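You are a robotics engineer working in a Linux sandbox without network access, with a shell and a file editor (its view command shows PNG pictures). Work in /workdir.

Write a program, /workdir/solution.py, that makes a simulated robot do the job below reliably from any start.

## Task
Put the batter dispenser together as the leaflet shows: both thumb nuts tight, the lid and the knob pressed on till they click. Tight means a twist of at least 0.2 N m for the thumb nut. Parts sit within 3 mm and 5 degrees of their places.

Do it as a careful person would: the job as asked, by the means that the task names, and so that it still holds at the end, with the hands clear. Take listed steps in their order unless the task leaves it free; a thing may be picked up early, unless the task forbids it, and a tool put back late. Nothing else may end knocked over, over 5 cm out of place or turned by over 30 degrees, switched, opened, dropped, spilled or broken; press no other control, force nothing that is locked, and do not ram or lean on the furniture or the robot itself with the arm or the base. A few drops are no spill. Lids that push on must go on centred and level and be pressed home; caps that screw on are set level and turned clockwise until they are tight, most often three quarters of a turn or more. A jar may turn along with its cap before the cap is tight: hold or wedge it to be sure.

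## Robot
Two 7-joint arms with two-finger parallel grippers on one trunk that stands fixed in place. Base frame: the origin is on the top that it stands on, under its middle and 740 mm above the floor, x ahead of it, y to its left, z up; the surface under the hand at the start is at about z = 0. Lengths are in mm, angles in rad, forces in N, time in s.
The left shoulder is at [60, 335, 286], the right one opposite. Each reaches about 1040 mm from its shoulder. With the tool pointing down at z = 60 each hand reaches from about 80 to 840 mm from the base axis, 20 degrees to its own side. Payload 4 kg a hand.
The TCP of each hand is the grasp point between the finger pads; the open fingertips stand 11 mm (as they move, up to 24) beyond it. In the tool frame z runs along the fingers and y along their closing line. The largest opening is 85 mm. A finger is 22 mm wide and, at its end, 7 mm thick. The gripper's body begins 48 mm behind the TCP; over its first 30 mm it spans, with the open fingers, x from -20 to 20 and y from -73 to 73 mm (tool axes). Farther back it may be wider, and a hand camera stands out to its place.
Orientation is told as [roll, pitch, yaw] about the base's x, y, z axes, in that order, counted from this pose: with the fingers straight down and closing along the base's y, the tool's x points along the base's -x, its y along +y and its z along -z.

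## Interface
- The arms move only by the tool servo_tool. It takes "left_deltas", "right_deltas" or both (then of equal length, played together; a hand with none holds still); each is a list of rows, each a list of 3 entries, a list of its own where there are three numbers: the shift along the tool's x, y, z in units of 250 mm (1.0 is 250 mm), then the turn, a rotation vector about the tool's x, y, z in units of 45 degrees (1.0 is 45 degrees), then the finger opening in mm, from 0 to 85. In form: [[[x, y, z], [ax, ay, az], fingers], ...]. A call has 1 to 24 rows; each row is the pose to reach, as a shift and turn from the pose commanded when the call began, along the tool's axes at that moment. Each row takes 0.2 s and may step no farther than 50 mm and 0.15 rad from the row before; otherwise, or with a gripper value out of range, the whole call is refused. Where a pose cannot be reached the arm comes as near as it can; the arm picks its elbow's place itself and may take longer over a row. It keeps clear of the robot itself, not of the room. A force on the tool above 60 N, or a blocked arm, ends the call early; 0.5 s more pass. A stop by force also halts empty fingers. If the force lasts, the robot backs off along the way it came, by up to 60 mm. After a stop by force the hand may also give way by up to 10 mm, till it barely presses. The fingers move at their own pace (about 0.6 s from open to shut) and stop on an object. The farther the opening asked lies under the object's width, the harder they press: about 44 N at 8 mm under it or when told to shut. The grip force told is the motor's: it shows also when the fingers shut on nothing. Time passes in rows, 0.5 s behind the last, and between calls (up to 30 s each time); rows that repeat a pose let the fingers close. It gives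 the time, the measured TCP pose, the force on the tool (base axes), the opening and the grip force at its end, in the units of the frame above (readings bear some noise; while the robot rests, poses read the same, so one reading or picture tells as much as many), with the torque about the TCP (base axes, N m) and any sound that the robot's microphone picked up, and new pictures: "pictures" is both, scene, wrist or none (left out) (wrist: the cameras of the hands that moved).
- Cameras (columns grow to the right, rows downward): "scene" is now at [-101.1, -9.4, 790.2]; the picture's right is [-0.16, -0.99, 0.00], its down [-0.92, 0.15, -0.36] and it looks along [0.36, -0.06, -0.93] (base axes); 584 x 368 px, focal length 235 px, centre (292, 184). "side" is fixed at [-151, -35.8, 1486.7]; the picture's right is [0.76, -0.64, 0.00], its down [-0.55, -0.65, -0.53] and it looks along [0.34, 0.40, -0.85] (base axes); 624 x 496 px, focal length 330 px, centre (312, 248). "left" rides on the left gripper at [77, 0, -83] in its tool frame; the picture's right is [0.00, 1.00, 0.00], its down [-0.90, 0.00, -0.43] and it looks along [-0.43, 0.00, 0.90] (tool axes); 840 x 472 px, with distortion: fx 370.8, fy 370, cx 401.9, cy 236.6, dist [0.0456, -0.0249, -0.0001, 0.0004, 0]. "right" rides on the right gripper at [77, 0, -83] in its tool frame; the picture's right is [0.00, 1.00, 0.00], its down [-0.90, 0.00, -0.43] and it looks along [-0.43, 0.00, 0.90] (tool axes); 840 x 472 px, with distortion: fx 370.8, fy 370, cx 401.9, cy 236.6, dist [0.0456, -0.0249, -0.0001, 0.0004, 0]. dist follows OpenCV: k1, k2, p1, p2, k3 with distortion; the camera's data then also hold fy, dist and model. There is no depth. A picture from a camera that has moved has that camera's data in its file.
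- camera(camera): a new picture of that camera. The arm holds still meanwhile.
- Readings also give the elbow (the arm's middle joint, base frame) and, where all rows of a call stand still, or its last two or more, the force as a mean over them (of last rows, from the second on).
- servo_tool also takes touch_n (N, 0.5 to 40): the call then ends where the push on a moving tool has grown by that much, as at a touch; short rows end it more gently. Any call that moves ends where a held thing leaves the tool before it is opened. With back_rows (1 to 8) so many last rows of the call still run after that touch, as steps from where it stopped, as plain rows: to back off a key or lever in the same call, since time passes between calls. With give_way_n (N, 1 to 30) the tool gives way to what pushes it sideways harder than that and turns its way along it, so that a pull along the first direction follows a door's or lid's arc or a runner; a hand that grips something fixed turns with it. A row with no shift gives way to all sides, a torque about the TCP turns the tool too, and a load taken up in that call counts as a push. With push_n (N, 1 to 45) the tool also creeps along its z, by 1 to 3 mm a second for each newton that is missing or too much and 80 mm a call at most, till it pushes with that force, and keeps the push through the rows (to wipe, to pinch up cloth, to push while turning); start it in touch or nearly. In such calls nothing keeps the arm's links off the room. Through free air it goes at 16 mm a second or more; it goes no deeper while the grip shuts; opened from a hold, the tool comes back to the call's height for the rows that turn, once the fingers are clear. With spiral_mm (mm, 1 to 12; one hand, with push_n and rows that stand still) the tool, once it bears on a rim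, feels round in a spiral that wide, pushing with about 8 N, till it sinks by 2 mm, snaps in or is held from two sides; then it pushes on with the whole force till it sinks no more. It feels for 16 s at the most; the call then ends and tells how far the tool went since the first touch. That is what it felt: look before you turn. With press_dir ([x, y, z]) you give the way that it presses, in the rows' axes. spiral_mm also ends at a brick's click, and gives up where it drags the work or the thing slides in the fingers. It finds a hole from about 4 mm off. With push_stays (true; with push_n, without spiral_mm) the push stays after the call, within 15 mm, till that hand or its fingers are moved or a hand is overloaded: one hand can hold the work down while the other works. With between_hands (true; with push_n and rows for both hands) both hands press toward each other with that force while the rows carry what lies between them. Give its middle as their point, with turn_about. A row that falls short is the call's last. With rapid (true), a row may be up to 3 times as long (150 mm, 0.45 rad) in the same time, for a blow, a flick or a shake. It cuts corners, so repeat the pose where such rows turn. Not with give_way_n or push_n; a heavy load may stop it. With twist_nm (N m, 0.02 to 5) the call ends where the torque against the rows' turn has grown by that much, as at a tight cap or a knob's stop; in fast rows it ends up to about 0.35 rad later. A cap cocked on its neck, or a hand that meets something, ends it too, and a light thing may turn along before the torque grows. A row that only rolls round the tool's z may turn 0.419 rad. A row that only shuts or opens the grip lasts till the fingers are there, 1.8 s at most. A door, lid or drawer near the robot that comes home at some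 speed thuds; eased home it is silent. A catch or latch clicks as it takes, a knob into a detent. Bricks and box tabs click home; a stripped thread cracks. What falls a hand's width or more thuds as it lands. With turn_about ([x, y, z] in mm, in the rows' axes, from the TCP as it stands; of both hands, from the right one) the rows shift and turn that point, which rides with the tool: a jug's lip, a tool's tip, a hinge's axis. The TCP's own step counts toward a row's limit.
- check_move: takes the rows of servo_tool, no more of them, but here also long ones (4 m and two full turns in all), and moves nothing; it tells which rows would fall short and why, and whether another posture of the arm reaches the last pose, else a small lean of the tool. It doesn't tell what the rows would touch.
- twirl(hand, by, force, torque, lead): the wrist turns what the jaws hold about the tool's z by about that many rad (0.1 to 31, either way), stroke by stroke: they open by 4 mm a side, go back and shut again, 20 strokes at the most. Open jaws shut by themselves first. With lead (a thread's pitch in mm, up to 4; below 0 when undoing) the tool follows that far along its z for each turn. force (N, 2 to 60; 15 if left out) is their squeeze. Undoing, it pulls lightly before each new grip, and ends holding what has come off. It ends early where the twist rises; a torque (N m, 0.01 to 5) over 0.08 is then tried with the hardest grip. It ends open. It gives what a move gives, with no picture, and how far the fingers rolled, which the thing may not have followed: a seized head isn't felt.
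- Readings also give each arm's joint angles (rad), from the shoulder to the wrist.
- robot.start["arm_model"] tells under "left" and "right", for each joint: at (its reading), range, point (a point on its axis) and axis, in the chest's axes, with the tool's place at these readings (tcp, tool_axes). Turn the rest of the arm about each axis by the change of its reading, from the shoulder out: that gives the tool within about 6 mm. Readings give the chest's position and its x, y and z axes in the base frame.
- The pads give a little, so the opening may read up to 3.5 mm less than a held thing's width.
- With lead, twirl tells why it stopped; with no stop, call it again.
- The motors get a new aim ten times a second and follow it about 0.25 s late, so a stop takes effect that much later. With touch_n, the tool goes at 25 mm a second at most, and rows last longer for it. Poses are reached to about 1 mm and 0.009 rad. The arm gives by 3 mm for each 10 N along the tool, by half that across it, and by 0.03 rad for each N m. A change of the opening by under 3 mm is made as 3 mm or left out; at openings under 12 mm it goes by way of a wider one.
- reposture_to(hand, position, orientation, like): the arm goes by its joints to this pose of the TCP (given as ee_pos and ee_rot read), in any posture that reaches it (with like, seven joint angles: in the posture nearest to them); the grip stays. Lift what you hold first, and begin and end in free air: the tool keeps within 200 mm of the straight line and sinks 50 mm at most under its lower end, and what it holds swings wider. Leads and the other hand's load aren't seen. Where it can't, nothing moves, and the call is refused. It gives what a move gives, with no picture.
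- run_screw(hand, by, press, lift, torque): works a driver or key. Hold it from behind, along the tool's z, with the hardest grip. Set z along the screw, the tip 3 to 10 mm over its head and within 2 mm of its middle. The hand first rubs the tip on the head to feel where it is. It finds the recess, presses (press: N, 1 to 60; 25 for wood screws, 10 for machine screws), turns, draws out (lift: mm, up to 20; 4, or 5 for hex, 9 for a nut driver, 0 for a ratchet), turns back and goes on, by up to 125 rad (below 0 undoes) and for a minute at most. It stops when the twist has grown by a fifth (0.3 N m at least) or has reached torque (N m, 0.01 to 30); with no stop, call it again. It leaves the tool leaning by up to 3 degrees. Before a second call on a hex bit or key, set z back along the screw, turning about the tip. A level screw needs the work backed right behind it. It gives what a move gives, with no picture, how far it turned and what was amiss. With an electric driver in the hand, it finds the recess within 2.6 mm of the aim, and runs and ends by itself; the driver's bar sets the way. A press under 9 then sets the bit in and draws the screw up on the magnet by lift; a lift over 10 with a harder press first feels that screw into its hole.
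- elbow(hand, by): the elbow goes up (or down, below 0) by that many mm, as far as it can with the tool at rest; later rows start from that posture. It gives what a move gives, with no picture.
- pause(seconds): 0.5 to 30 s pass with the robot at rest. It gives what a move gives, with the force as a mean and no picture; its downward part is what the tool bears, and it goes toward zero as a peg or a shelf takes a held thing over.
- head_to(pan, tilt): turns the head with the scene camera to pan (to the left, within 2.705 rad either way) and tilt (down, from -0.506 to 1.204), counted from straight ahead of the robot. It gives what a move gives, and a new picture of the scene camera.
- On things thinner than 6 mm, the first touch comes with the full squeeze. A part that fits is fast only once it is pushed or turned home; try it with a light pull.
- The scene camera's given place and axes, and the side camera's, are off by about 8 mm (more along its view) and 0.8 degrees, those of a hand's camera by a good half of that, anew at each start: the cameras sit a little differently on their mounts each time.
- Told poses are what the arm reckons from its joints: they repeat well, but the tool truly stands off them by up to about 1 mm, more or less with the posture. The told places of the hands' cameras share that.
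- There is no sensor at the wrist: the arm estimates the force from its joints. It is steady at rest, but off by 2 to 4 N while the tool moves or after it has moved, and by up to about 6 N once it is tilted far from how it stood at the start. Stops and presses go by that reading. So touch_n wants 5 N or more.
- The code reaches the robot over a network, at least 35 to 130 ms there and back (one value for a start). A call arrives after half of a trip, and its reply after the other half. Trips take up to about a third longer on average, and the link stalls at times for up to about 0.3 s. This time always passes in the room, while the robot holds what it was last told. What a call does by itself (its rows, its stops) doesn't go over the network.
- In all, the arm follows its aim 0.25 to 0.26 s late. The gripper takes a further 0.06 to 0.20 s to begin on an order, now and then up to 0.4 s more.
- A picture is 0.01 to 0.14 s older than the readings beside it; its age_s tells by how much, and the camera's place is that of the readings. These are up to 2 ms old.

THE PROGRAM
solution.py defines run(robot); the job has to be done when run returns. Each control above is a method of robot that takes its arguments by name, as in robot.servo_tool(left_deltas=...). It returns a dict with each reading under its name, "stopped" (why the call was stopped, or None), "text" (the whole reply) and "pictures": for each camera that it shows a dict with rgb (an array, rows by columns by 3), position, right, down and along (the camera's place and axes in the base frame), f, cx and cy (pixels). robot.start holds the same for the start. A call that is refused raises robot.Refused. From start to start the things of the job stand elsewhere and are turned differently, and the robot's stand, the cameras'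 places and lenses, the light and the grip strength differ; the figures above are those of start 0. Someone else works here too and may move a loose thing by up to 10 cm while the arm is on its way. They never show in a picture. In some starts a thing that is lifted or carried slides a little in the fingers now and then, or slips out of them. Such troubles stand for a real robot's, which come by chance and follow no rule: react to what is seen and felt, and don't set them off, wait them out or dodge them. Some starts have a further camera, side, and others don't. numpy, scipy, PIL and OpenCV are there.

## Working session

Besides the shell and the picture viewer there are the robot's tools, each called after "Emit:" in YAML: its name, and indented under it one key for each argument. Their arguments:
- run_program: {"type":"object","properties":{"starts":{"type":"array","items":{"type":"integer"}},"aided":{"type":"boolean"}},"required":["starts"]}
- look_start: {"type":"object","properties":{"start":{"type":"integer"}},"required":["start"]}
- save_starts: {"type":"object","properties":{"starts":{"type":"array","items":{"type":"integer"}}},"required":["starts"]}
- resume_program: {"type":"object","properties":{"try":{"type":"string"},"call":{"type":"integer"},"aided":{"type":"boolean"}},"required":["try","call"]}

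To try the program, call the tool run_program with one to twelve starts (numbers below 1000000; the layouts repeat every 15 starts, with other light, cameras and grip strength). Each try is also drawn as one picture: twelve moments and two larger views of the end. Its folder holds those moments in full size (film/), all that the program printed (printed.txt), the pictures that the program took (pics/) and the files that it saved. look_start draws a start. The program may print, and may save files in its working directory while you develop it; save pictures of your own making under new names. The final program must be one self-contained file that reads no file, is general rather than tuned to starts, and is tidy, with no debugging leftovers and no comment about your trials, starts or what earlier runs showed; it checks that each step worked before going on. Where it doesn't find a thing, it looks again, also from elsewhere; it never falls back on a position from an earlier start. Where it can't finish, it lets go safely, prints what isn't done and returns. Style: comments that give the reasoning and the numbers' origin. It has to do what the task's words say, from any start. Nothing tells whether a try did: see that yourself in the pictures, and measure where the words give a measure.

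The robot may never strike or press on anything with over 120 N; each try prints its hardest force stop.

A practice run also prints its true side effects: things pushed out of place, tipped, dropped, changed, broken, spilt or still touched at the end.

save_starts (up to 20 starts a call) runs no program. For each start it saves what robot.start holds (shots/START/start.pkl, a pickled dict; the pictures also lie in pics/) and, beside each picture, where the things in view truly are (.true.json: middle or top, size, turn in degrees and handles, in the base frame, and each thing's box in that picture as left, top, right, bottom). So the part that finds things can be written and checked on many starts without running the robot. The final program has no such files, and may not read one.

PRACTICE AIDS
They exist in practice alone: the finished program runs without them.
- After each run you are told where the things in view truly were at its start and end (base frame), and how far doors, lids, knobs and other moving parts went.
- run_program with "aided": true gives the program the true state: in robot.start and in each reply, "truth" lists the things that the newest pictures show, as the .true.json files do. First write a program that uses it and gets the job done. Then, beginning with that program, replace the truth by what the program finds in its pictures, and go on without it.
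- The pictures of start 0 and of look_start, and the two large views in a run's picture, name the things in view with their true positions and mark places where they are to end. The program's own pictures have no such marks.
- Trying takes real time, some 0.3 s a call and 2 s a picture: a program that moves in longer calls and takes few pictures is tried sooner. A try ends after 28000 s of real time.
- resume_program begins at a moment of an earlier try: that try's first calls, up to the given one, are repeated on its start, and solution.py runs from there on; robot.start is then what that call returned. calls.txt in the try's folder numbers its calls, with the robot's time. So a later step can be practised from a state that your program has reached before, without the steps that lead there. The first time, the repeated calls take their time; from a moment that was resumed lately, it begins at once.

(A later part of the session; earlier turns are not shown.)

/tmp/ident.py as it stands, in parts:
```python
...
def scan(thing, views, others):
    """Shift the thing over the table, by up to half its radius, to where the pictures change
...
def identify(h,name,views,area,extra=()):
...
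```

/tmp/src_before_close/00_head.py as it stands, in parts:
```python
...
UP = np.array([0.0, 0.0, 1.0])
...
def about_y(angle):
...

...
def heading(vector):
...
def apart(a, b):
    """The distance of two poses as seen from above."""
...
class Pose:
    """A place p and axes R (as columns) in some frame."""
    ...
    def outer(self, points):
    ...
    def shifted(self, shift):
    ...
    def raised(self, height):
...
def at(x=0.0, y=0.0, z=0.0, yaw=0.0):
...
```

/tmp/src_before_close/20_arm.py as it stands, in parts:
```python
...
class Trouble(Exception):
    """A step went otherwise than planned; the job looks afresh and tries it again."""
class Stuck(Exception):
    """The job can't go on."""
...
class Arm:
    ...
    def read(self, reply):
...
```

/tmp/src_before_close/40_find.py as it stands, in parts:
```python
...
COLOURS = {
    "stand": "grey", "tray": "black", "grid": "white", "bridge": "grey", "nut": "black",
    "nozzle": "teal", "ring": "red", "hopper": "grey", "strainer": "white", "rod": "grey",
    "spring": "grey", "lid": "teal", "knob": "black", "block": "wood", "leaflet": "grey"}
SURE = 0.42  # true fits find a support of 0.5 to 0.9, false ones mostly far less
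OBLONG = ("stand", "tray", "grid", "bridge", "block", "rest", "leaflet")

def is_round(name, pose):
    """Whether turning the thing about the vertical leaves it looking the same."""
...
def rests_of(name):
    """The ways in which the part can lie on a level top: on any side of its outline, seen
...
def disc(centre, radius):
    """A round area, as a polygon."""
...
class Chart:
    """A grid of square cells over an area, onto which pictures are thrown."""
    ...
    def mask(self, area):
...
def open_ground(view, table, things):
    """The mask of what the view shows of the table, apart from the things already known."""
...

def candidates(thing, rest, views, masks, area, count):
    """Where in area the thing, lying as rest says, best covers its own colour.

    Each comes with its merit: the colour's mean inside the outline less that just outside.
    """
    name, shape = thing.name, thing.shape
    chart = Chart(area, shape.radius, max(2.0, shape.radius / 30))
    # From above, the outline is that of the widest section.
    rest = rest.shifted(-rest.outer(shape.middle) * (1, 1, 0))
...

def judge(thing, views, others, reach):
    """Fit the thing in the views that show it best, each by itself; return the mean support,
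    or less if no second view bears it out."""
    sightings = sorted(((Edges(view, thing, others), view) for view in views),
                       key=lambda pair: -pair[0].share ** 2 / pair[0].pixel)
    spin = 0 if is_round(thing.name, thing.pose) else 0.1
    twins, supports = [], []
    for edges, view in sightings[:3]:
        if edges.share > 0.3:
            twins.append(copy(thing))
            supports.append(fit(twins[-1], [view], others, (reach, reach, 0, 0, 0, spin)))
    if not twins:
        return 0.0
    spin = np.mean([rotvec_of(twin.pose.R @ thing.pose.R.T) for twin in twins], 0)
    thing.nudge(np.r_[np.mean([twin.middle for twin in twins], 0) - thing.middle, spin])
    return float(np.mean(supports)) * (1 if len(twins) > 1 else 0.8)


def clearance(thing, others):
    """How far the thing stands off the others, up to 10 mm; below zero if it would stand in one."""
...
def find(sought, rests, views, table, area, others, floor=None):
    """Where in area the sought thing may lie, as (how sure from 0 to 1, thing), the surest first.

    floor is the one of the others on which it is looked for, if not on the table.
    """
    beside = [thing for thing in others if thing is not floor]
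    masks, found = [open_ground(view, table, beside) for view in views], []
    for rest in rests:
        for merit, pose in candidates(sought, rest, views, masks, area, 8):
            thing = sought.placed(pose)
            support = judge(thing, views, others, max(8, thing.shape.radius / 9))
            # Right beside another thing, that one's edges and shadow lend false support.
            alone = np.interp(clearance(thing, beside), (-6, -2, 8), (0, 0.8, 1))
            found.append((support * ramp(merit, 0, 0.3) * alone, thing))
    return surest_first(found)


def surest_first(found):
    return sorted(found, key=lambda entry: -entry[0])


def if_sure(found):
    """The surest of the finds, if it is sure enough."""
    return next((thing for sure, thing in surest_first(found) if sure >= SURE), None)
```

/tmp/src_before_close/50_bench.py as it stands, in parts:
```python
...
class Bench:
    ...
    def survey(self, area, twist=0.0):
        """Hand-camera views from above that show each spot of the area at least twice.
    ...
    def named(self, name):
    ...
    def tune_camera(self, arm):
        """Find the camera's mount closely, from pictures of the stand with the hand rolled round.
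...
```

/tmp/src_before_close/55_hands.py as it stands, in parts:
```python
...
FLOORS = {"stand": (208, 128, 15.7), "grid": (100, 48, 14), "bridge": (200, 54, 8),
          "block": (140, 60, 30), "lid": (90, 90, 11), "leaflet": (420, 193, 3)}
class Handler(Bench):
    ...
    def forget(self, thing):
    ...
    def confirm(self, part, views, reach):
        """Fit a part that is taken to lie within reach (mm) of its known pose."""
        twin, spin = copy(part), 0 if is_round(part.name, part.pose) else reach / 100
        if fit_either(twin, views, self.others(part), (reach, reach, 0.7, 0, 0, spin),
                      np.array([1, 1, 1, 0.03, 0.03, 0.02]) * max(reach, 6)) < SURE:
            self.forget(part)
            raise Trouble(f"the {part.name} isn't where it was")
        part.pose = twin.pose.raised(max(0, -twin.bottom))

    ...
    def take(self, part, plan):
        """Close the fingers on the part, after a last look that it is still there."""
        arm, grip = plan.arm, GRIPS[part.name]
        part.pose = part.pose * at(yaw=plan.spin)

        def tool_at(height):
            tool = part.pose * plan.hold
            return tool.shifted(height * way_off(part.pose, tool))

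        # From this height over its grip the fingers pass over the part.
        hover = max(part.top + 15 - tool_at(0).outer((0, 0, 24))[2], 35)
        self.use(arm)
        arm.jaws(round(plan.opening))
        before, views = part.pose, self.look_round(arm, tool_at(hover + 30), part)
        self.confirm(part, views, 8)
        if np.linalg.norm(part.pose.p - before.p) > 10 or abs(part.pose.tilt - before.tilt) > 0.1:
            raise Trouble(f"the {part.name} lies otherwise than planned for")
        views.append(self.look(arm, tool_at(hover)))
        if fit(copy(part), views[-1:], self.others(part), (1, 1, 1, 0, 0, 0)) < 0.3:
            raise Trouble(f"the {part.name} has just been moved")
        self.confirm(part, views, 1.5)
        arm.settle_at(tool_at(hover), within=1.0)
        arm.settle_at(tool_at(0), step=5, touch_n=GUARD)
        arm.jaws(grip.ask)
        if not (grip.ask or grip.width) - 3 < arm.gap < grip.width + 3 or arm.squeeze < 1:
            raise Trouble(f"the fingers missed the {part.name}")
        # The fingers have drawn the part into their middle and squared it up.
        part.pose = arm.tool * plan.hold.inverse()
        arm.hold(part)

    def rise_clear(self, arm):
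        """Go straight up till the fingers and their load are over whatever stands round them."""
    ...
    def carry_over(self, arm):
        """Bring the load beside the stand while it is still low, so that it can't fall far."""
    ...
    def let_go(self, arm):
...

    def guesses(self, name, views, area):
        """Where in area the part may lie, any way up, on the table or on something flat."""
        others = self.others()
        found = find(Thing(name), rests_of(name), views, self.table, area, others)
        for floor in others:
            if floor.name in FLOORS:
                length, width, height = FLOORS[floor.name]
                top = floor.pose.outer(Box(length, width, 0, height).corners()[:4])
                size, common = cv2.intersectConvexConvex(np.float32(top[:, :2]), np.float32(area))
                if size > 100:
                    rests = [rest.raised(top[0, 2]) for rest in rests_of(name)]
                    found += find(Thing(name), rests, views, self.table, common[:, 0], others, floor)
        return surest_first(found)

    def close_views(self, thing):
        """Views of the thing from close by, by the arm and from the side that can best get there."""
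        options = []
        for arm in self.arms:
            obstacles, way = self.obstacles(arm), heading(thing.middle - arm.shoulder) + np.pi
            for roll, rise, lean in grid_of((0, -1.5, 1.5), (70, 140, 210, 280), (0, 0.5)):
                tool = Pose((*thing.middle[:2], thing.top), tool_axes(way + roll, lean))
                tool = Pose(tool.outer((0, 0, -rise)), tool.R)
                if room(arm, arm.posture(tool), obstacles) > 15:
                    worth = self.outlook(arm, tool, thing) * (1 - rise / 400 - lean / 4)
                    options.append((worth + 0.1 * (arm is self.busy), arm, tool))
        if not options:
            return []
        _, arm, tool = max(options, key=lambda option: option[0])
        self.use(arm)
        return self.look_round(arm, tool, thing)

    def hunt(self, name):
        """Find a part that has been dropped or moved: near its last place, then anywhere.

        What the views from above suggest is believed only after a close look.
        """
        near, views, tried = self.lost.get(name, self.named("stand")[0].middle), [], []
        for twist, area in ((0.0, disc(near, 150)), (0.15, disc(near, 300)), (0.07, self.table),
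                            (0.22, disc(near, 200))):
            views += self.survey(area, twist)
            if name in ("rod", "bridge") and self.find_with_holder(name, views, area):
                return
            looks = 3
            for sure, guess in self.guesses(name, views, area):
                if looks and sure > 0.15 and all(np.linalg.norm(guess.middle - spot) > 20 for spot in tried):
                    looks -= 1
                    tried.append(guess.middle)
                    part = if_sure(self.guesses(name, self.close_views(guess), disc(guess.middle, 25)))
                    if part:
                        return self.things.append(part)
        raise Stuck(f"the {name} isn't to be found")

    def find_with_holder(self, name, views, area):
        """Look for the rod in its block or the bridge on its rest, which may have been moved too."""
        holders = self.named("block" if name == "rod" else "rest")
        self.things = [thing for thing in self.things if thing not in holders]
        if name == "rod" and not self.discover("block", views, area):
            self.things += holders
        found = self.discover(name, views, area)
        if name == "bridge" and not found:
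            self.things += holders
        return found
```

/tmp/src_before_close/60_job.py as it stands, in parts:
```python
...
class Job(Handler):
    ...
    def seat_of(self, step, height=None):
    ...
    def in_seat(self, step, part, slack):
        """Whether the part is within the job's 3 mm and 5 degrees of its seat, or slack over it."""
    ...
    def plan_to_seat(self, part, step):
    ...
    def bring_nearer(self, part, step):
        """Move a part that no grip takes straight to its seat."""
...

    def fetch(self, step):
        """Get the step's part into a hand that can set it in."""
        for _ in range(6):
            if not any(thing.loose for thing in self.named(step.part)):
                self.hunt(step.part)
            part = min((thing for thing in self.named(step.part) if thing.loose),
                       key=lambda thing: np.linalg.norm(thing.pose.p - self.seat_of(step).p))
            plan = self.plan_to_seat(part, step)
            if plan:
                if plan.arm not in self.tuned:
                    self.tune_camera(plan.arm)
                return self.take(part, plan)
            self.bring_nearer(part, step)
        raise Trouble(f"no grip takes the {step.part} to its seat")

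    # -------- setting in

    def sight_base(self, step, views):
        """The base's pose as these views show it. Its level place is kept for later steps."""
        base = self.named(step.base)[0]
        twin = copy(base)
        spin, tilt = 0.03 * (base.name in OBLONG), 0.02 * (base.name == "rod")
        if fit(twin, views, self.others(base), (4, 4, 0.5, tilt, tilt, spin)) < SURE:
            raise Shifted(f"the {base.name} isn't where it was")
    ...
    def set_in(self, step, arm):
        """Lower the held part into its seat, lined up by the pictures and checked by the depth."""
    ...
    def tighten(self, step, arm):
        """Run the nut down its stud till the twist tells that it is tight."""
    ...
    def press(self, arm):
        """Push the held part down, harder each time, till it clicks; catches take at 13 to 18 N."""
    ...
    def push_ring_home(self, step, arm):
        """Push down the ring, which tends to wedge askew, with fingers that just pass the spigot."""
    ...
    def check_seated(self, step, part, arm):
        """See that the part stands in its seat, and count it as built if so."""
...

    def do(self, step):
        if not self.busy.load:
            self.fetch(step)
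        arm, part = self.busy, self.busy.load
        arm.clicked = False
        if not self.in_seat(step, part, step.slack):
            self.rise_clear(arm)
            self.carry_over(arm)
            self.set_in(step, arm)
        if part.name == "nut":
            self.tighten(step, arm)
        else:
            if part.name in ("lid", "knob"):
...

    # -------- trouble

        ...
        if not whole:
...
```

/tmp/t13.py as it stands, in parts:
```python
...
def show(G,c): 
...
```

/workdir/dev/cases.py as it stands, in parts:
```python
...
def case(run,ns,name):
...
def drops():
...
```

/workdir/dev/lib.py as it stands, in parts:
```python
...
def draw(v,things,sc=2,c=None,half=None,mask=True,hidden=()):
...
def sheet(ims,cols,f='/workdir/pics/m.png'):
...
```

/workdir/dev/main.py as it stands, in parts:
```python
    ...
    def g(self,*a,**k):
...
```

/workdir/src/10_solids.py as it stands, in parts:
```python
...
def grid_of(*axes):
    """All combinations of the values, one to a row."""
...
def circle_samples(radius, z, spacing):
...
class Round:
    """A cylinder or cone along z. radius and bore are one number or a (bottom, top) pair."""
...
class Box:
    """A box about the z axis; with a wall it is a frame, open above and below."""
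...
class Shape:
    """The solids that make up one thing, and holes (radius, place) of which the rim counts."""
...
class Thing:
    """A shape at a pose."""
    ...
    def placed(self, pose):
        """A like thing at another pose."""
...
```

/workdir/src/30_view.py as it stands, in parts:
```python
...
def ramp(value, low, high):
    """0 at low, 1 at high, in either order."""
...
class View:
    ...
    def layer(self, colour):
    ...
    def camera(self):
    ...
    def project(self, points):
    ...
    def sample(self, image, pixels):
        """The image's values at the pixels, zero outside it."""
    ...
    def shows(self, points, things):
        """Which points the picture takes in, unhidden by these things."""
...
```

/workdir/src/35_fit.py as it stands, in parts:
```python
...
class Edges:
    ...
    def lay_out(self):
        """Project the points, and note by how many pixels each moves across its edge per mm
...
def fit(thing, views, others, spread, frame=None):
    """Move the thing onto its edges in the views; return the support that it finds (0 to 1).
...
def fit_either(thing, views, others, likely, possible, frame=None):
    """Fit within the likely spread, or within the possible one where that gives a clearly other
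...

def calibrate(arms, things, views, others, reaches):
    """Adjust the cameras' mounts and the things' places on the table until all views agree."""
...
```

```bash
cd /workdir; python - <<'E'
p='src/40_find.py'; s=open(p).read()
a=s.index('def candidates('); b=s.index('def judge(')
s=s[:a]+'''def candidates(thing, rest, views, masks, area, count, sectors=1):
    """Where in area the thing, lying as rest says, best covers its own colour: count places for
    each of so many sectors of its heading.

    Each comes with its merit: the colour's mean inside the outline less that just outside.
    """
    name, shape = thing.name, thing.shape
    chart = Chart(area, shape.radius, max(2.0, shape.radius / 30))
    # From above, the outline is that of the widest section.
    rest = rest.shifted(-rest.outer(shape.middle) * (1, 1, 0))
    corners, lying = rest.outer(shape.corners), abs(rest.R[2, 2]) < 0.98
    wide = np.hypot(*corners[:, :2].T)
    height = rest.outer(shape.middle)[2] if lying else corners[wide > 0.97 * wide.max(), 2].max()
    colour = chart.colour(views, masks, COLOURS[name], height)
    half = int(wide.max() / chart.cell) + 7

    def merits_at(yaw):
        body = np.zeros((2 * half + 1,) * 2, np.float32)
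        for solid in shape.solids:
            outline = (at(yaw=yaw) * rest * solid.place).outer(solid.corners())[:, :2]
            outline = np.rint(outline / chart.cell + half).astype(np.int32)
            cv2.fillConvexPoly(body, cv2.convexHull(outline), 1)
        halo = cv2.dilate(body, None, iterations=5) - cv2.dilate(body, None)
        return cv2.filter2D(colour, -1, body / body.sum() - halo / halo.sum())

    # An outline doesn't tell a thing's two ends apart, unless they are alike.
    ends, found = (0, np.pi) if name in ("block", "leaflet") or lying else (0,), []
    headings = np.linspace(0, np.pi, 30, endpoint=False).reshape(sectors, -1)
    for yaws in [[0.0]] if is_round(name, rest) else headings:
        merits = [merits_at(yaw) for yaw in yaws]
        best = np.max(merits, 0) * chart.mask(area)
        for _ in range(count):
            row, column = np.unravel_index(best.argmax(), best.shape)
            yaw = yaws[np.argmax([merit[row, column] for merit in merits])]
            x, y = chart.corner + chart.cell * np.array([column, row])
            if best.max() > 0.1:
                found += [(float(best.max()), at(x, y, 0, yaw + end) * rest) for end in ends]
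            cv2.circle(best, (int(column), int(row)), int(max(15, wide.max() / 2) / chart.cell), 0, -1)
    return found


'''+s[b:]
a=s.index('def surest_first(')
s=s[:a]+'''def identify(sought, rests, views, table, area, others, floor=None):
    """Like find, for close views of a small area: it tries every heading, and lets the part lean
    on its neighbours."""
    beside = [thing for thing in others if thing is not floor]
    masks, starts, found = [open_ground(view, table, beside) for view in views], [], []
    for rest in rests:
        for merit, pose in candidates(sought, rest, views, masks, area, 1, sectors=15):
            thing, coloured = sought.placed(pose), ramp(merit, 0, 0.3)
            starts.append((scan(thing, views, others) * coloured, thing, coloured))
    for _, thing, coloured in surest_first(starts)[:20]:
        spin = 0 if is_round(thing.name, thing.pose) else 1
        fit(thing, views, others, (5, 5, 0.5, 0, 0, 0.15 * spin))
        fit_either(thing, views, others, (3, 3, 0.5, 0, 0, 0.06 * spin), (6, 6, 8, 0.2, 0.2, 0.1))
        if thing.name == "rod":
            sort_out_ends(thing, views, others)
        sure = fit(thing, views, others, (1, 1, 1, *[0.02 * spin] * 3)) * coloured
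        # It has to be in plain sight, and to rest on something without standing in it.
        sure *= ramp(np.mean([Edges(view, thing, others).share for view in views]), 0.3, 0.65)
        sure *= np.interp(min(thing.bottom, clearance(thing, others)), (-8, -3, 3, 8), (0, 1, 1, 0))
        found.append((sure * (1 - brass_on_top(thing, views)), thing))
    return surest_first(found)


def sort_out_ends(rod, views, others):
    """Slide the rod along itself, or turn it end for end, as its collar and its lower tip show."""
    marks = Shape(Round(3.5, 2, 14), Round(8, 78, 81.3))
    rivals = [Thing("rod", rod.pose * Pose(UP * shift, about_y(flip)) * at(z=-72), marks)
              for flip in (0, np.pi) for shift in range(54, 91, 3)]
    rod.pose = max(rivals, key=lambda r: fit(r, views, others, (0, 0, 2, 0, 0, 0), r.pose)).pose


def brass_on_top(thing, views):
    """The share of a nut's top that shows brass, which belongs on its underside."""
    if thing.name != "nut":
        return 0.0
    top = thing.pose.outer(circle_samples(6, 18, 3)[:, :3])
    return np.mean([view.sample(view.layer("wood"), view.project(top)) * view.shows(top, [thing])
                    for view in views])


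'''+s[a:]
open(p,'w').write(s)

p='src/35_fit.py'; s=open(p).read()
a=s.index('def calibrate(')
s=s[:a]+'''def scan(thing, views, others):
    """Shift the thing over the table, by up to half its radius, to where the pictures change most
    across its edges and least along them. Returns how well they do there (0 to 1)."""
    steps = np.linspace(-0.5, 0.5, 21) * thing.shape.radius
    shifts, merit = grid_of(steps, steps, [0]), np.zeros(len(steps) ** 2)
    for e in (Edges(view, thing, others) for view in views):
        if e.share > 0.1:
            e.lay_out()
            view, some = e.view, slice(None, None, len(e.points) // 120 + 1)
            pixels = view.project(shifts[:, None] + thing.pose.outer(e.points[some]))
            half = max(1.5, thing.shape.radius / 35 / e.pixel)
            across, along = (np.linalg.norm(view.sample(view.tone, pixels + half * way[some])
                                            - view.sample(view.tone, pixels - half * way[some]), axis=2)
                             for way in (e.normal, e.along))
            sharp = np.sqrt(ramp(across - 2 * along, 0, 2)) * view.sample(view.free, pixels)
            merit += e.share * sharp.mean(1) / len(views)
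    thing.pose = thing.pose.shifted(shifts[merit.argmax()])
    return merit.max()


'''+s[a:]
open(p,'w').write(s)

p='src/55_hands.py'; s=open(p).read()
a=s.index('    def guesses('); b=s.index('    def close_views(')
s=s[:a]+'''    def guesses(self, name, views, area, search=find):
        """Where in area the part may lie, any way up, on the table or on something flat."""
        others, rests = self.others(), rests_of(name)
        # The rod is long enough to lie across other things.
        propped = [rests[1].raised(height) for height in (10, 20, 30)] if name == "rod" else []
        found = search(Thing(name), rests + propped, views, self.table, area, others)
        for floor in others:
            if floor.name in FLOORS:
                length, width, height = FLOORS[floor.name]
                top = floor.pose.outer(Box(length, width, 0, height).corners()[:4])
                size, common = cv2.intersectConvexConvex(np.float32(top[:, :2]), np.float32(area))
                if size > 100:
                    found += search(Thing(name), [rest.raised(top[0, 2]) for rest in rests], views,
                                    self.table, common[:, 0], others, floor)
        return surest_first(found)

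'''+s[b:]
open(p,'w').write(s)
E
cat > /tmp/t16.py <<'E'
exec(open('/workdir/dev/cases.py').read())
_c=candidates; MER={}
def find(sought, rests, views, table, area, others, floor=None):
    beside = [thing for thing in others if thing is not floor]
    masks, found = [open_ground(view, table, beside) for view in views], []
    for rest in rests:
        for merit, pose in candidates(sought, rest, views, masks, area, 8):
            thing = sought.placed(pose)
            support = judge(thing, views, others, max(8, thing.shape.radius / 9))
            alone = np.interp(clearance(thing, beside), (-6, -2, 8), (0, 0.8, 1)); thing.info=(merit,support,alone,floor.name[:2] if floor else '')
            found.append((support * ramp(merit, 0, 0.3) * alone, thing))
    return surest_first(found)
for run,name,n0,n1,n2,t,start in drops():
    if name in('ring','strainer','knob') or (t['tilt']==0 and name!='spring'): continue
    c=np.array(t['centre'],float)
    h,V=case(run,range(n0+1,n1+1),name); t0=time.time(); F=h.guesses(name,V,disc(start,180),find); dt=time.time()-t0
    T=[g for s,g in F if np.hypot(*(g.middle-c)[:2])<30]; X=[g for s,g in F if np.hypot(*(g.middle-c)[:2])>45]
    f=lambda g:'m%.2f s%.2f a%.1f%s'%g.info
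    print(run[4:],name,t['tilt'],len(V),'TRUE',f(T[0]),'|',f(max(T,key=lambda g:g.info[0])),'FALSE',f(X[0]),'|',*[f(g)+' e%d,'%np.linalg.norm(g.middle-c) for g in sorted(X,key=lambda g:-g.info[0])[:5:2]],'%.0fs'%dt,flush=True)
E
python /tmp/t16.py
```

```text
start2 spring 90 2 TRUE m0.54 s0.53 a1.0 | m0.62 s0.46 a1.0 FALSE m0.35 s0.53 a1.0bl | m0.47 s0.43 a1.0bl e105, m0.40 s0.37 a1.0bl e144, m0.39 s0.36 a1.0bl e139, 1s
start2 rod 87 2 TRUE m0.62 s0.71 a0.8 | m0.62 s0.71 a0.8 FALSE m0.30 s0.44 a1.0bl | m0.53 s0.37 a1.0st e124, m0.42 s0.27 a1.0st e112, m0.39 s0.21 a1.0st e66, 3s
start2 nut 50 2 TRUE m0.31 s0.52 a1.0st | m0.75 s0.46 a1.0 FALSE m0.32 s0.46 a1.0st | m0.53 s0.44 a1.0st e106, m0.52 s0.26 a1.0st e111, m0.47 s0.31 a1.0st e111, 2s
start2 hopper 64 2 TRUE m0.79 s0.75 a1.0 | m0.79 s0.75 a1.0 FALSE m0.28 s0.36 a1.0st | m0.44 s0.18 a1.0st e135, m0.40 s0.19 a1.0st e143, m0.37 s0.14 a1.0 e47, 7s
start7 spring 0 2 TRUE m0.74 s0.65 a1.0 | m0.74 s0.65 a1.0 FALSE m0.26 s0.29 a1.0bl | m0.42 s0.21 a1.0bl e116, m0.29 s0.35 a0.6 e104, m0.26 s0.29 a1.0bl e137, 1s
start7 rod 87 2 TRUE m0.26 s0.63 a0.9 | m0.26 s0.63 a0.9 FALSE m0.41 s0.45 a1.0bl | m0.57 s0.23 a1.0st e228, m0.45 s0.44 a1.0st e144, m0.43 s0.02 a1.0st e222, 2s
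start7 nut 90 2 TRUE m0.61 s0.69 a1.0 | m0.62 s0.40 a1.0 FALSE m0.26 s0.45 a1.0gr | m0.26 s0.45 a1.0gr e149, m0.23 s0.41 a1.0gr e137, m0.22 s0.45 a1.0gr e147, 1s
start7 hopper 64 2 TRUE m0.76 s0.58 a1.0 | m0.76 s0.58 a1.0 FALSE m0.26 s0.32 a1.0st | m0.46 s0.13 a1.0st e208, m0.44 s0.11 a1.0st e201, m0.43 s0.11 a1.0st e204, 5s
start8 spring 0 2 TRUE m0.75 s0.60 a1.0 | m0.75 s0.60 a1.0 FALSE m0.45 s0.53 a1.0st | m0.50 s0.39 a1.0st e134, m0.47 s0.30 a1.0st e102, m0.47 s0.31 a1.0st e118, 1s
start8 rod 96 2 TRUE m0.42 s0.53 a1.0 | m0.45 s0.49 a0.9 FALSE m0.41 s0.46 a1.0st | m0.51 s0.39 a1.0st e80, m0.48 s0.37 a0.3 e50, m0.46 s0.48 a0.0 e46, 3s
start8 nut 90 2 TRUE m0.73 s0.67 a1.0 | m0.73 s0.67 a1.0 FALSE m0.29 s0.55 a1.0st | m0.57 s0.38 a1.0st e131, m0.56 s0.36 a1.0bl e103, m0.55 s0.28 a1.0st e124, 2s
start8 nozzle 55 2 TRUE m0.87 s0.57 a1.0 | m0.92 s0.32 a1.0 FALSE m0.44 s0.18 a1.0li | m0.47 s0.16 a1.0li e160, m0.45 s0.16 a1.0li e151, m0.44 s0.14 a1.0li e150, 5s
start8 hopper 65 2 TRUE m0.54 s0.27 a0.9 | m0.63 s0.15 a0.8 FALSE m0.42 s0.28 a1.0st | m0.52 s0.17 a1.0le e120, m0.52 s0.17 a1.0le e128, m0.49 s0.19 a1.0le e130, 9s
start13 spring 0 2 TRUE m0.84 s0.70 a1.0 | m0.84 s0.70 a1.0 FALSE m0.47 s0.48 a1.0st | m0.47 s0.34 a1.0st e117, m0.47 s0.48 a1.0st e155, m0.45 s0.44 a1.0st e132, 1s
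start13 rod 87 2 TRUE m0.81 s0.71 a1.0 | m0.81 s0.71 a1.0 FALSE m0.28 s0.41 a1.0bl | m0.64 s0.23 a1.0bl e183, m0.37 s0.26 a0.9st e98, m0.37 s0.55 a0.0 e68, 3s
start13 hopper 89 2 TRUE m0.78 s0.24 a1.0 | m0.78 s0.24 a1.0 FALSE m0.34 s0.43 a1.0le | m0.52 s0.22 a0.7 e46, m0.52 s0.00 a1.0le e232, m0.51 s0.28 a1.0le e156, 6s
```

```bash
cd /workdir; python - <<'E'
p='src/40_find.py'; s=open(p).read()
s=s.replace('''            # Right beside another thing, that one's edges and shadow lend false support.
            alone = np.interp(clearance(thing, beside), (-6, -2, 8), (0, 0.8, 1))
''','''            # On or right beside another thing, that one's edges and shadow lend false support.
            alone = np.interp(clearance(thing, beside), (-6, -2, 8), (0, 0.8, 1)) / (2 if floor else 1)
''')
open(p,'w').write(s)
E
cat > /tmp/t17.py <<'E'
exec(open('/workdir/dev/cases.py').read())
k=0; ims=[]
for i,(run,name,n0,n1,n2,t,start) in enumerate(drops()):
    if i%2!=int(sys.argv[1]): continue
    c=np.array(t['centre'],float)
    h,V=case(run,range(n1+1,n2+1),name); G=h.guesses(name,V,disc(c+(7,-5,0),25),identify); g=G[0][1]
    line='%s %s %d: %.2f t%d e%.1f'%(run[4:],name,t['tilt'],G[0][0],np.degrees(g.pose.tilt),np.linalg.norm(g.middle-c))
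    R=[(s,x) for s,x in G if np.linalg.norm(x.pose.R[:,2]-g.pose.R[:,2])>.3 and name!='spring']
    if R: line+=' rival %.2f'%R[0][0]
    h.things.append(g); line+=' FALSE'
    for other in ('nut','spring','rod'):
        F=[x for s,x in h.guesses(other,V,disc(c,130))]
        if F:
            X=h.guesses(other,V,disc(F[0].middle,25),identify)
            if X:
                line+=' %s %.2f z%d'%(other,X[0][0],X[0][1].bottom)
                if X[0][0]>.42:
                    for v in V: ims.append(cv2.resize(draw(v,[X[0][1]],2,X[0][1].middle,int(max(100,2*1.3*X[0][1].shape.radius*370/np.linalg.norm(v.camera.p-c))),hidden=h.things),(240,240)))
    print(line,flush=True)
if ims: sheet(ims[:40],8,'/workdir/pics/m%s.png'%sys.argv[1])
E
(python /tmp/t17.py 0 > /tmp/o1 &  python /tmp/t17.py 1 > /tmp/o2; wait); cat /tmp/o1 /tmp/o2
```

```text
Still running in the background as job /tmp/bash_jobs.1000/f2e0fa71fd2c (pid 19887).
```

```bash
cat /tmp/o1 /tmp/o2; cat /tmp/bash_jobs.1000/f2e0fa71fd2c/stderr | tail
```

```text
start2 spring 90: 0.75 t87 e1.1 FALSE spring 0.03 z0 rod 0.07 z14
start2 nut 0: 0.63 t0 e1.2 rival 0.36 FALSE nut 0.12 z0 spring 0.16 z0 rod 0.13 z9
start2 hopper 64: 0.65 t64 e1.0 rival 0.16 FALSE nut 0.17 z30 spring 0.24 z31 rod 0.26 z23
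start2 strainer 0: 0.65 t0 e0.8 FALSE nut 0.20 z28 spring 0.20 z0 rod 0.07 z29
start7 spring 0: 0.84 t0 e1.2 FALSE nut 0.14 z0 spring 0.23 z-2 rod 0.13 z27
start7 nut 90: 0.68 t89 e1.0 rival 0.43 FALSE rod 0.00 z3
start7 nozzle 0: 0.61 t0 e0.8 rival 0.35 FALSE nut 0.23 z6 spring 0.29 z0 rod 0.31 z28
start7 ring 0: 0.80 t0 e0.2 FALSE nut 0.09 z16 spring 0.03 z15 rod 0.17 z9
start8 knob 0: 0.77 t0 e1.1 rival 0.40 FALSE nut 0.30 z15 spring 0.47 z12 rod 0.29 z10
start8 rod 96: 0.54 t96 e1.8 rival 0.03 FALSE nut 0.43 z15 spring 0.50 z15 rod 0.25 z4
start8 nozzle 55: 0.55 t54 e0.7 rival 0.22 FALSE nut 0.09 z0 spring 0.30 z4 rod 0.06 z0
start8 ring 0: 0.92 t0 e1.5 FALSE nut 0.26 z16 spring 0.50 z1 rod 0.23 z15
start13 knob 180: 0.73 t180 e0.5 rival 0.28 FALSE nut 0.34 z12 spring 0.34 z13 rod 0.25 z11
start13 rod 87: 0.56 t85 e0.7 rival 0.51 FALSE nut 0.29 z-1 spring 0.42 z14 rod 0.33 z14
start13 nut 0: 0.60 t0 e0.9 rival 0.39 FALSE nut 0.16 z15 spring 0.38 z14 rod 0.11 z13
start13 hopper 89: 0.59 t89 e0.5 rival 0.28 FALSE nut 0.22 z0 spring 0.12 z0 rod 0.50 z-1
start13 strainer 0: 0.67 t0 e1.0 FALSE nut 0.19 z1 spring 0.36 z29 rod 0.08 z0
start2 rod 87: 0.53 t87 e1.2 rival 0.15 FALSE nut 0.17 z1 spring 0.51 z-1 rod 0.36 z7
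start2 nut 50: 0.64 t52 e0.8 rival 0.44 FALSE nut 0.16 z15 spring 0.63 z11 rod 0.32 z0
start2 ring 0: 0.90 t0 e0.6 FALSE nut 0.32 z-1 spring 0.43 z19 rod 0.17 z11
start7 knob 0: 0.74 t0 e0.9 rival 0.28 FALSE nut 0.55 z18 spring 0.40 z14 rod 0.29 z14
start7 rod 87: 0.61 t86 e1.0 rival 0.29 FALSE nut 0.38 z0 spring 0.57 z-1 rod 0.09 z10
start7 nut 0: 0.65 t0 e1.0 rival 0.39 FALSE nut 0.25 z11 spring 0.22 z2 rod 0.30 z4
start7 hopper 64: 0.66 t64 e0.9 rival 0.15 FALSE spring 0.08 z11 rod 0.00 z-11
start7 strainer 0: 0.74 t0 e0.9 FALSE nut 0.10 z0 spring 0.10 z0 rod 0.03 z0
start8 spring 0: 0.80 t0 e0.9 FALSE nut 0.09 z15 spring 0.61 z14 rod 0.25 z12
start8 nut 90: 0.69 t89 e1.9 rival 0.48 FALSE nut 0.17 z0 spring 0.46 z17 rod 0.52 z16
start8 hopper 65: 0.74 t64 e1.0 rival 0.16 FALSE nut 0.11 z7 spring 0.27 z1 rod 0.41 z6
start8 strainer 0: 0.80 t0 e0.7 FALSE spring 0.05 z5 rod 0.03 z10
start13 spring 0: 0.88 t0 e1.5 FALSE nut 0.17 z16 spring 0.28 z14 rod 0.40 z8
start13 nut 0: 0.59 t0 e0.9 rival 0.37 FALSE nut 0.30 z1 spring 0.34 z3 rod 0.34 z8
start13 nozzle 0: 0.60 t0 e1.4 rival 0.36 FALSE nut 0.34 z11 spring 0.48 z17 rod 0.32 z13
start13 ring 0: 0.90 t0 e0.3 FALSE nut 0.37 z14 spring 0.00 z0 rod 0.06 z14
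```

```bash
cd /workdir; python -c "
import cv2,numpy as np
a=cv2.imread('pics/m0.png');b=cv2.imread('pics/m1.png');cv2.imwrite('pics/m.png',np.vstack([a,b]))"
```

```text
(no output)
```

View /workdir/pics/m.png

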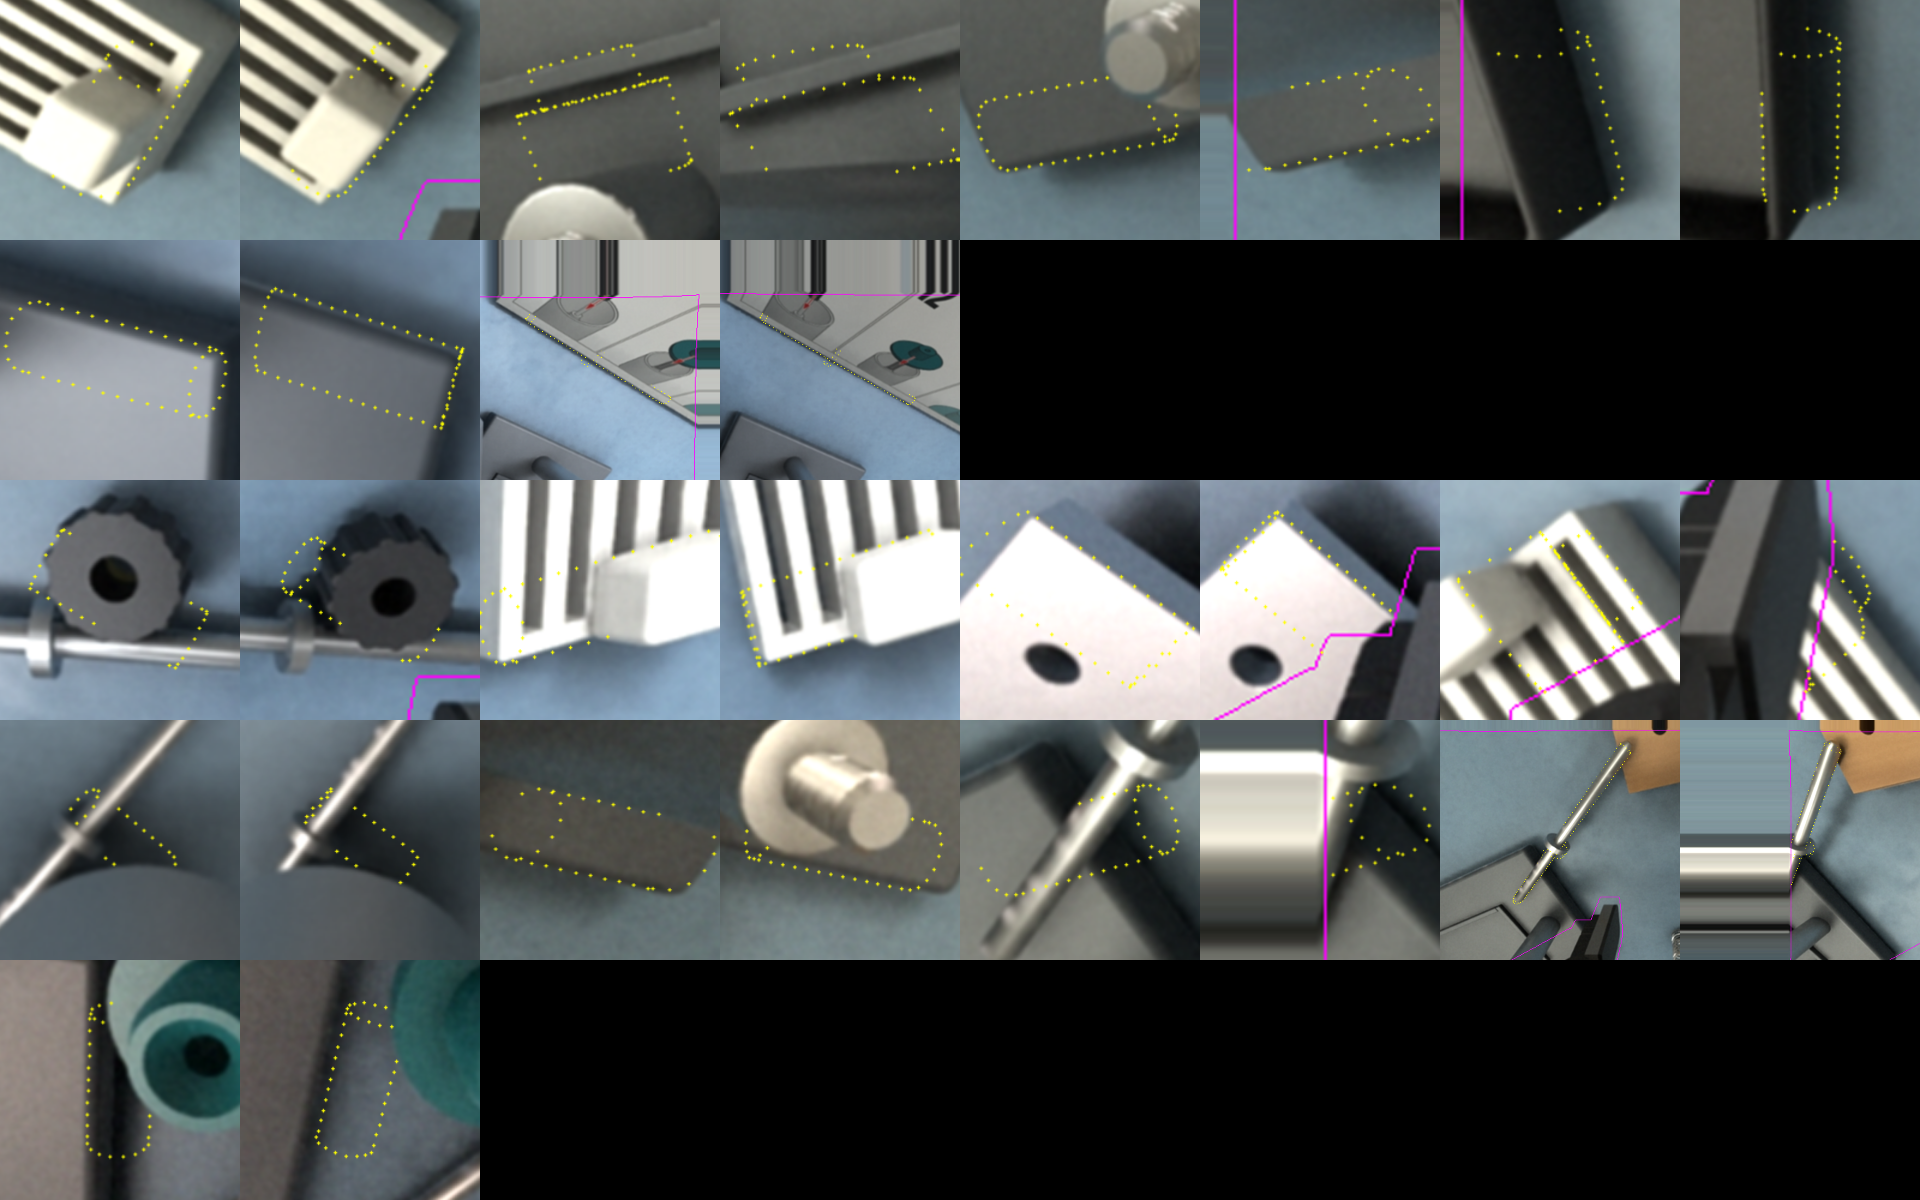

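```bash
cd /workdir; python - <<'E'
p='src/40_find.py'; s=open(p).read()
s=s.replace('''SURE = 0.42  # true fits find a support of 0.5 to 0.9, false ones mostly far less
''','''# True fits find a support of 0.5 to 0.9, false ones mostly far less.
SURE, CERTAIN = 0.42, 0.5
TRUST = {"spring": 0.8}  # its coarse outline finds some support at any corner
''')
s=s.replace('''def if_sure(found):
    """The surest of the finds, if it is sure enough."""
    return next((thing for sure, thing in surest_first(found) if sure >= SURE), None)
''','''def if_sure(found, least=SURE):
    """The surest of the finds, if it is sure enough."""
    return next((thing for sure, thing in surest_first(found)
                 if sure * TRUST.get(thing.name, 1) >= least), None)
''')
open(p,'w').write(s)

p='src/55_hands.py'; s=open(p).read()
a=s.index('        near, views, tried = self.lost.get'); b=s.index('    def find_with_holder(')
s=s[:a]+'''        near, views, tried, found = self.lost.get(name, self.named("stand")[0].middle), [], [], []
        for twist, area, least in ((0.0, disc(near, 180), CERTAIN), (0.15, disc(near, 320), CERTAIN),
                                   (0.07, self.table, CERTAIN), (0.22, disc(near, 200), SURE)):
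            views += self.survey(area, twist)
            if name in ("rod", "bridge") and self.find_with_holder(name, views, area):
                return
            looks = 3
            for sure, guess in self.guesses(name, views, area):
                if if_sure(found, least) or not looks or sure < 0.12:
                    break
                if all(np.linalg.norm(guess.middle - spot) > 20 for spot in tried):
                    looks -= 1
                    tried.append(guess.middle)
                    close = self.close_views(guess)
                    found += self.guesses(name, close, disc(guess.middle, 25), identify)
            if part := if_sure(found, least):
                return self.things.append(part)
        raise Stuck(f"the {name} isn't to be found")

'''+s[b:]
s=s.replace('''            raise Trouble(f"the fingers missed the {part.name}")''','''            self.forget(part)
            raise Trouble(f"the fingers missed the {part.name}")''')
open(p,'w').write(s)

p='src/60_job.py'; s=open(p).read()
a=s.index('    def fetch('); b=s.index('    # -------- setting in')
s=s[:a]+'''    def locate(self, step):
        """The loose part for the step. One that was lost over its seat is first looked for there."""
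        seated = Thing(step.part, self.seat_of(step))

        def loose():
            return [thing for thing in self.named(step.part) if thing.loose]

        lost = self.lost.get(step.part)
        if not loose() and lost is not None and np.hypot(*(lost - seated.middle)[:2]) < 30:
            support = fit_either(seated, self.close_views(seated), self.others(),
                                 (2, 2, 4, 0, 0, 0), (5, 5, 20, 0.25, 0.25, 0.05))
            if if_sure([(support, seated)]):
                self.things.append(seated)
        if not loose():
            self.hunt(step.part)
        return min(loose(), key=lambda thing: np.linalg.norm(thing.pose.p - self.seat_of(step).p))

    def fetch(self, step):
        """Get the step's part into a hand that can set it in."""
        for _ in range(6):
            part = self.locate(step)
            plan = self.plan_to_seat(part, step)
            if plan:
                if plan.arm not in self.tuned:
                    self.tune_camera(plan.arm)
                return self.take(part, plan)
            self.bring_nearer(part, step)
        raise Trouble(f"no grip takes the {step.part} to its seat")

'''+s[b:]
a=s.index('    def do(self'); b=s.index('    # -------- trouble')
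s=s[:a]+'''    def put_in(self, step):
        """Fetch the part, bring it to its seat, fasten it if it needs that, and let go."""
        self.fetch(step)
        arm, part = self.busy, self.busy.load
        arm.clicked = False
        if not self.in_seat(step, part, step.slack):
            self.rise_clear(arm)
            self.carry_over(arm)
            self.set_in(step, arm)
        if part.name == "nut":
            self.tighten(step, arm)
        else:
            if part.name in ("lid", "knob"):
                self.press(arm)
            self.let_go(arm)
        return part

    def do(self, step):
        part = self.locate(step)
        # A ring that is already round the spigot only needs pushing.
        if part.name != "ring" or apart(part.pose, self.seat_of(step)) > 8:
            part = self.put_in(step)
        if part.name == "ring":
            self.push_ring_home(step, self.busy)
        self.check_seated(step, part, self.busy)

'''+s[b:]
open(p,'w').write(s)
E
grep -n "if not self.busy.load" src/*.py; cat dev/resume.py dev/dry.sh dev/dry.py dev/dry2.py
```

```text
import sys,pickle,glob,subprocess
run,n=sys.argv[1],int(sys.argv[2])
first,st=pickle.load(open(glob.glob(f'/workdir/runs/{run}*/ck_{n}.pkl')[0],'rb'))
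subprocess.run('sh /workdir/dev/build.sh dev/rec.py dev/main.py',shell=True)
open('/workdir/solution.py','a').write(f'\nRESUME={(first,st,n)!r}\n')
cd /workdir; (OMP_NUM_THREADS=1 python dev/dry.py 0 1 2 3 4 5 6 7 > /tmp/a.txt 2>&1 & OMP_NUM_THREADS=1 python dev/dry.py 8 9 10 11 12 13 14 > /tmp/b.txt 2>&1; wait); cat /tmp/a.txt /tmp/b.txt | cut -c1-330
exec(open('/workdir/dev/lib.py').read()); exec(open('/workdir/dev/kin.py').read())
src=open('/workdir/dev/layouts.py').read().split('\n',1)[1].split("if __name__")[0]; exec(src)
View=lambda *a:None
def full_layout(n):
    T=layout(n); N=[t.name for t in T]; g=lambda k:T[N.index(k)]
    if 'rest' not in N: T.append(Thing('rest',g('bridge').pose.raised(-14)))
    if 'block' not in N: T.append(Thing('block',g('rod').pose*at(-45)))
    if 'leaflet' not in N: T.append(Thing('leaflet',at(172,52,0,np.radians(89))))
    if 'spring' not in N: T.append(Thing('spring',g('block').pose*at(-30,-80)))
    return T
class Dry(Job):
    def confirm(s,*a): pass
    def check_load(s,a,v): pass
    def sight_base(s,a,v): return s.named(a.base)[0].pose
    def tighten(s,a,b): s.let_go(b)
    def press(s,a): pass
    def carry_over(s,arm):
        p=arm.load.pose; super().carry_over(arm); s.note.append('%s%d/%d'%('^' if apart(p,arm.load.pose)>1 else '_',arm.load.bottom,apart(arm.load.pose,s.named('stand')[0].pose)))
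    def take(s,part,plan):
        s.note.append('%s:%s%s'%(part.name[:3],plan.arm.side[0],round(np.degrees(np.pi-plan.hold.tilt)) or '')); s.robot.width=GRIPS[part.name].width
        return super().take(part,plan)
    def let_go(s,a): s.robot.width=0; super().let_go(a)
def fit(*a,**k): return 1
def calibrate(*a): pass
class K2(Kin):
    width=0
    def servo_tool(s,**kw):
        d=super().servo_tool(**kw); k='left' if 'left_deltas' in kw else 'right'
        if not s.d[k+'_finger_gap']>s.width: d[k+'_finger_gap']=s.d[k+'_finger_gap']=s.width
        d[k+'_grip_force']=s.d[k+'_grip_force']=40
        return d
for n in map(int,sys.argv[1:]):
    r=K2(n); b=Dry(r); b.note=[]; t=time.time()
    table_outline=lambda v:disc(np.array([380,0.]),600)
    b.open_up(); b.things=full_layout(n); b.busy=b.arms[0]
    for st in STEPS:
        try: b.do(st)
        except Trouble as e:
            b.note.append('FAIL %s %s'%(st.part,e)); break
    print(n,' '.join(b.note),r.swings,round(r.path),'%.0fs'%(time.time()-t),flush=True)
exec(open('/workdir/dev/dry.py').read().split("for n in map")[0])
def take(s,part,plan):
    tool=part.pose*at(yaw=plan.spin)*plan.hold
    s.note.append('t%.0f:%s%d(%+.0f)'%(np.degrees(part.pose.tilt),plan.arm.side[0],round(np.degrees(np.pi-plan.hold.tilt)),np.degrees(np.pi-tool.tilt)*np.sign(tool.R[2,0]+1e-9))); s.robot.width=GRIPS[part.name].width
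    return Job.take(s,part,plan)
Dry.take=take
def forget(s,t): s.gone=t; Job.forget(s,t)
def hunt(s,name):
    t=s.gone; rest=min(rests_of(name),key=lambda r:abs(r.tilt-t.pose.tilt+.1)); m=t.middle
    t.pose=at(yaw=heading(t.pose.R[:,2])-np.pi/2)*rest; t.pose=t.pose.shifted((m-t.middle)*(1,1,0)); s.things.append(t)
Dry.forget=forget; Dry.hunt=hunt
names=sys.argv[1].split(',')
for n in map(int,sys.argv[2:]):
  rng=np.random.default_rng(n)
  for k,st in enumerate(STEPS):
    if st.part not in names or k==3: continue
    for rest in rests_of(st.part)[1:]:
        r=K2(n); b=Dry(r); b.note=[]; t=time.time(); table_outline=lambda v:disc(np.array([380,0.]),600)
        b.open_up(); b.things=full_layout(n); b.busy=b.arms[0]; b.tuned=b.arms
        for s in STEPS[:k]:
            p=[t for t in b.named(s.part) if t.loose][0]; p.pose=b.seat_of(s); p.loose=False; b.built.append(p)
        p=[t for t in b.named(st.part) if t.loose][0]; home=p.pose.p*(1,1,0)
        for j in range(300):
            p.pose=at(*(home+np.r_[rng.normal(0,25+j/4,2),0]),rng.uniform(0,6.3))*rest
            if clearance(p,b.others(p)+[BODY])>1: break
        try: b.do(st)
        except (Trouble,Stuck) as e: b.note.append('FAIL %s'%e)
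        print(n,st.part,np.round(home[:2]),' '.join(b.note),r.swings,'%.0fs'%(time.time()-t),flush=True)
```

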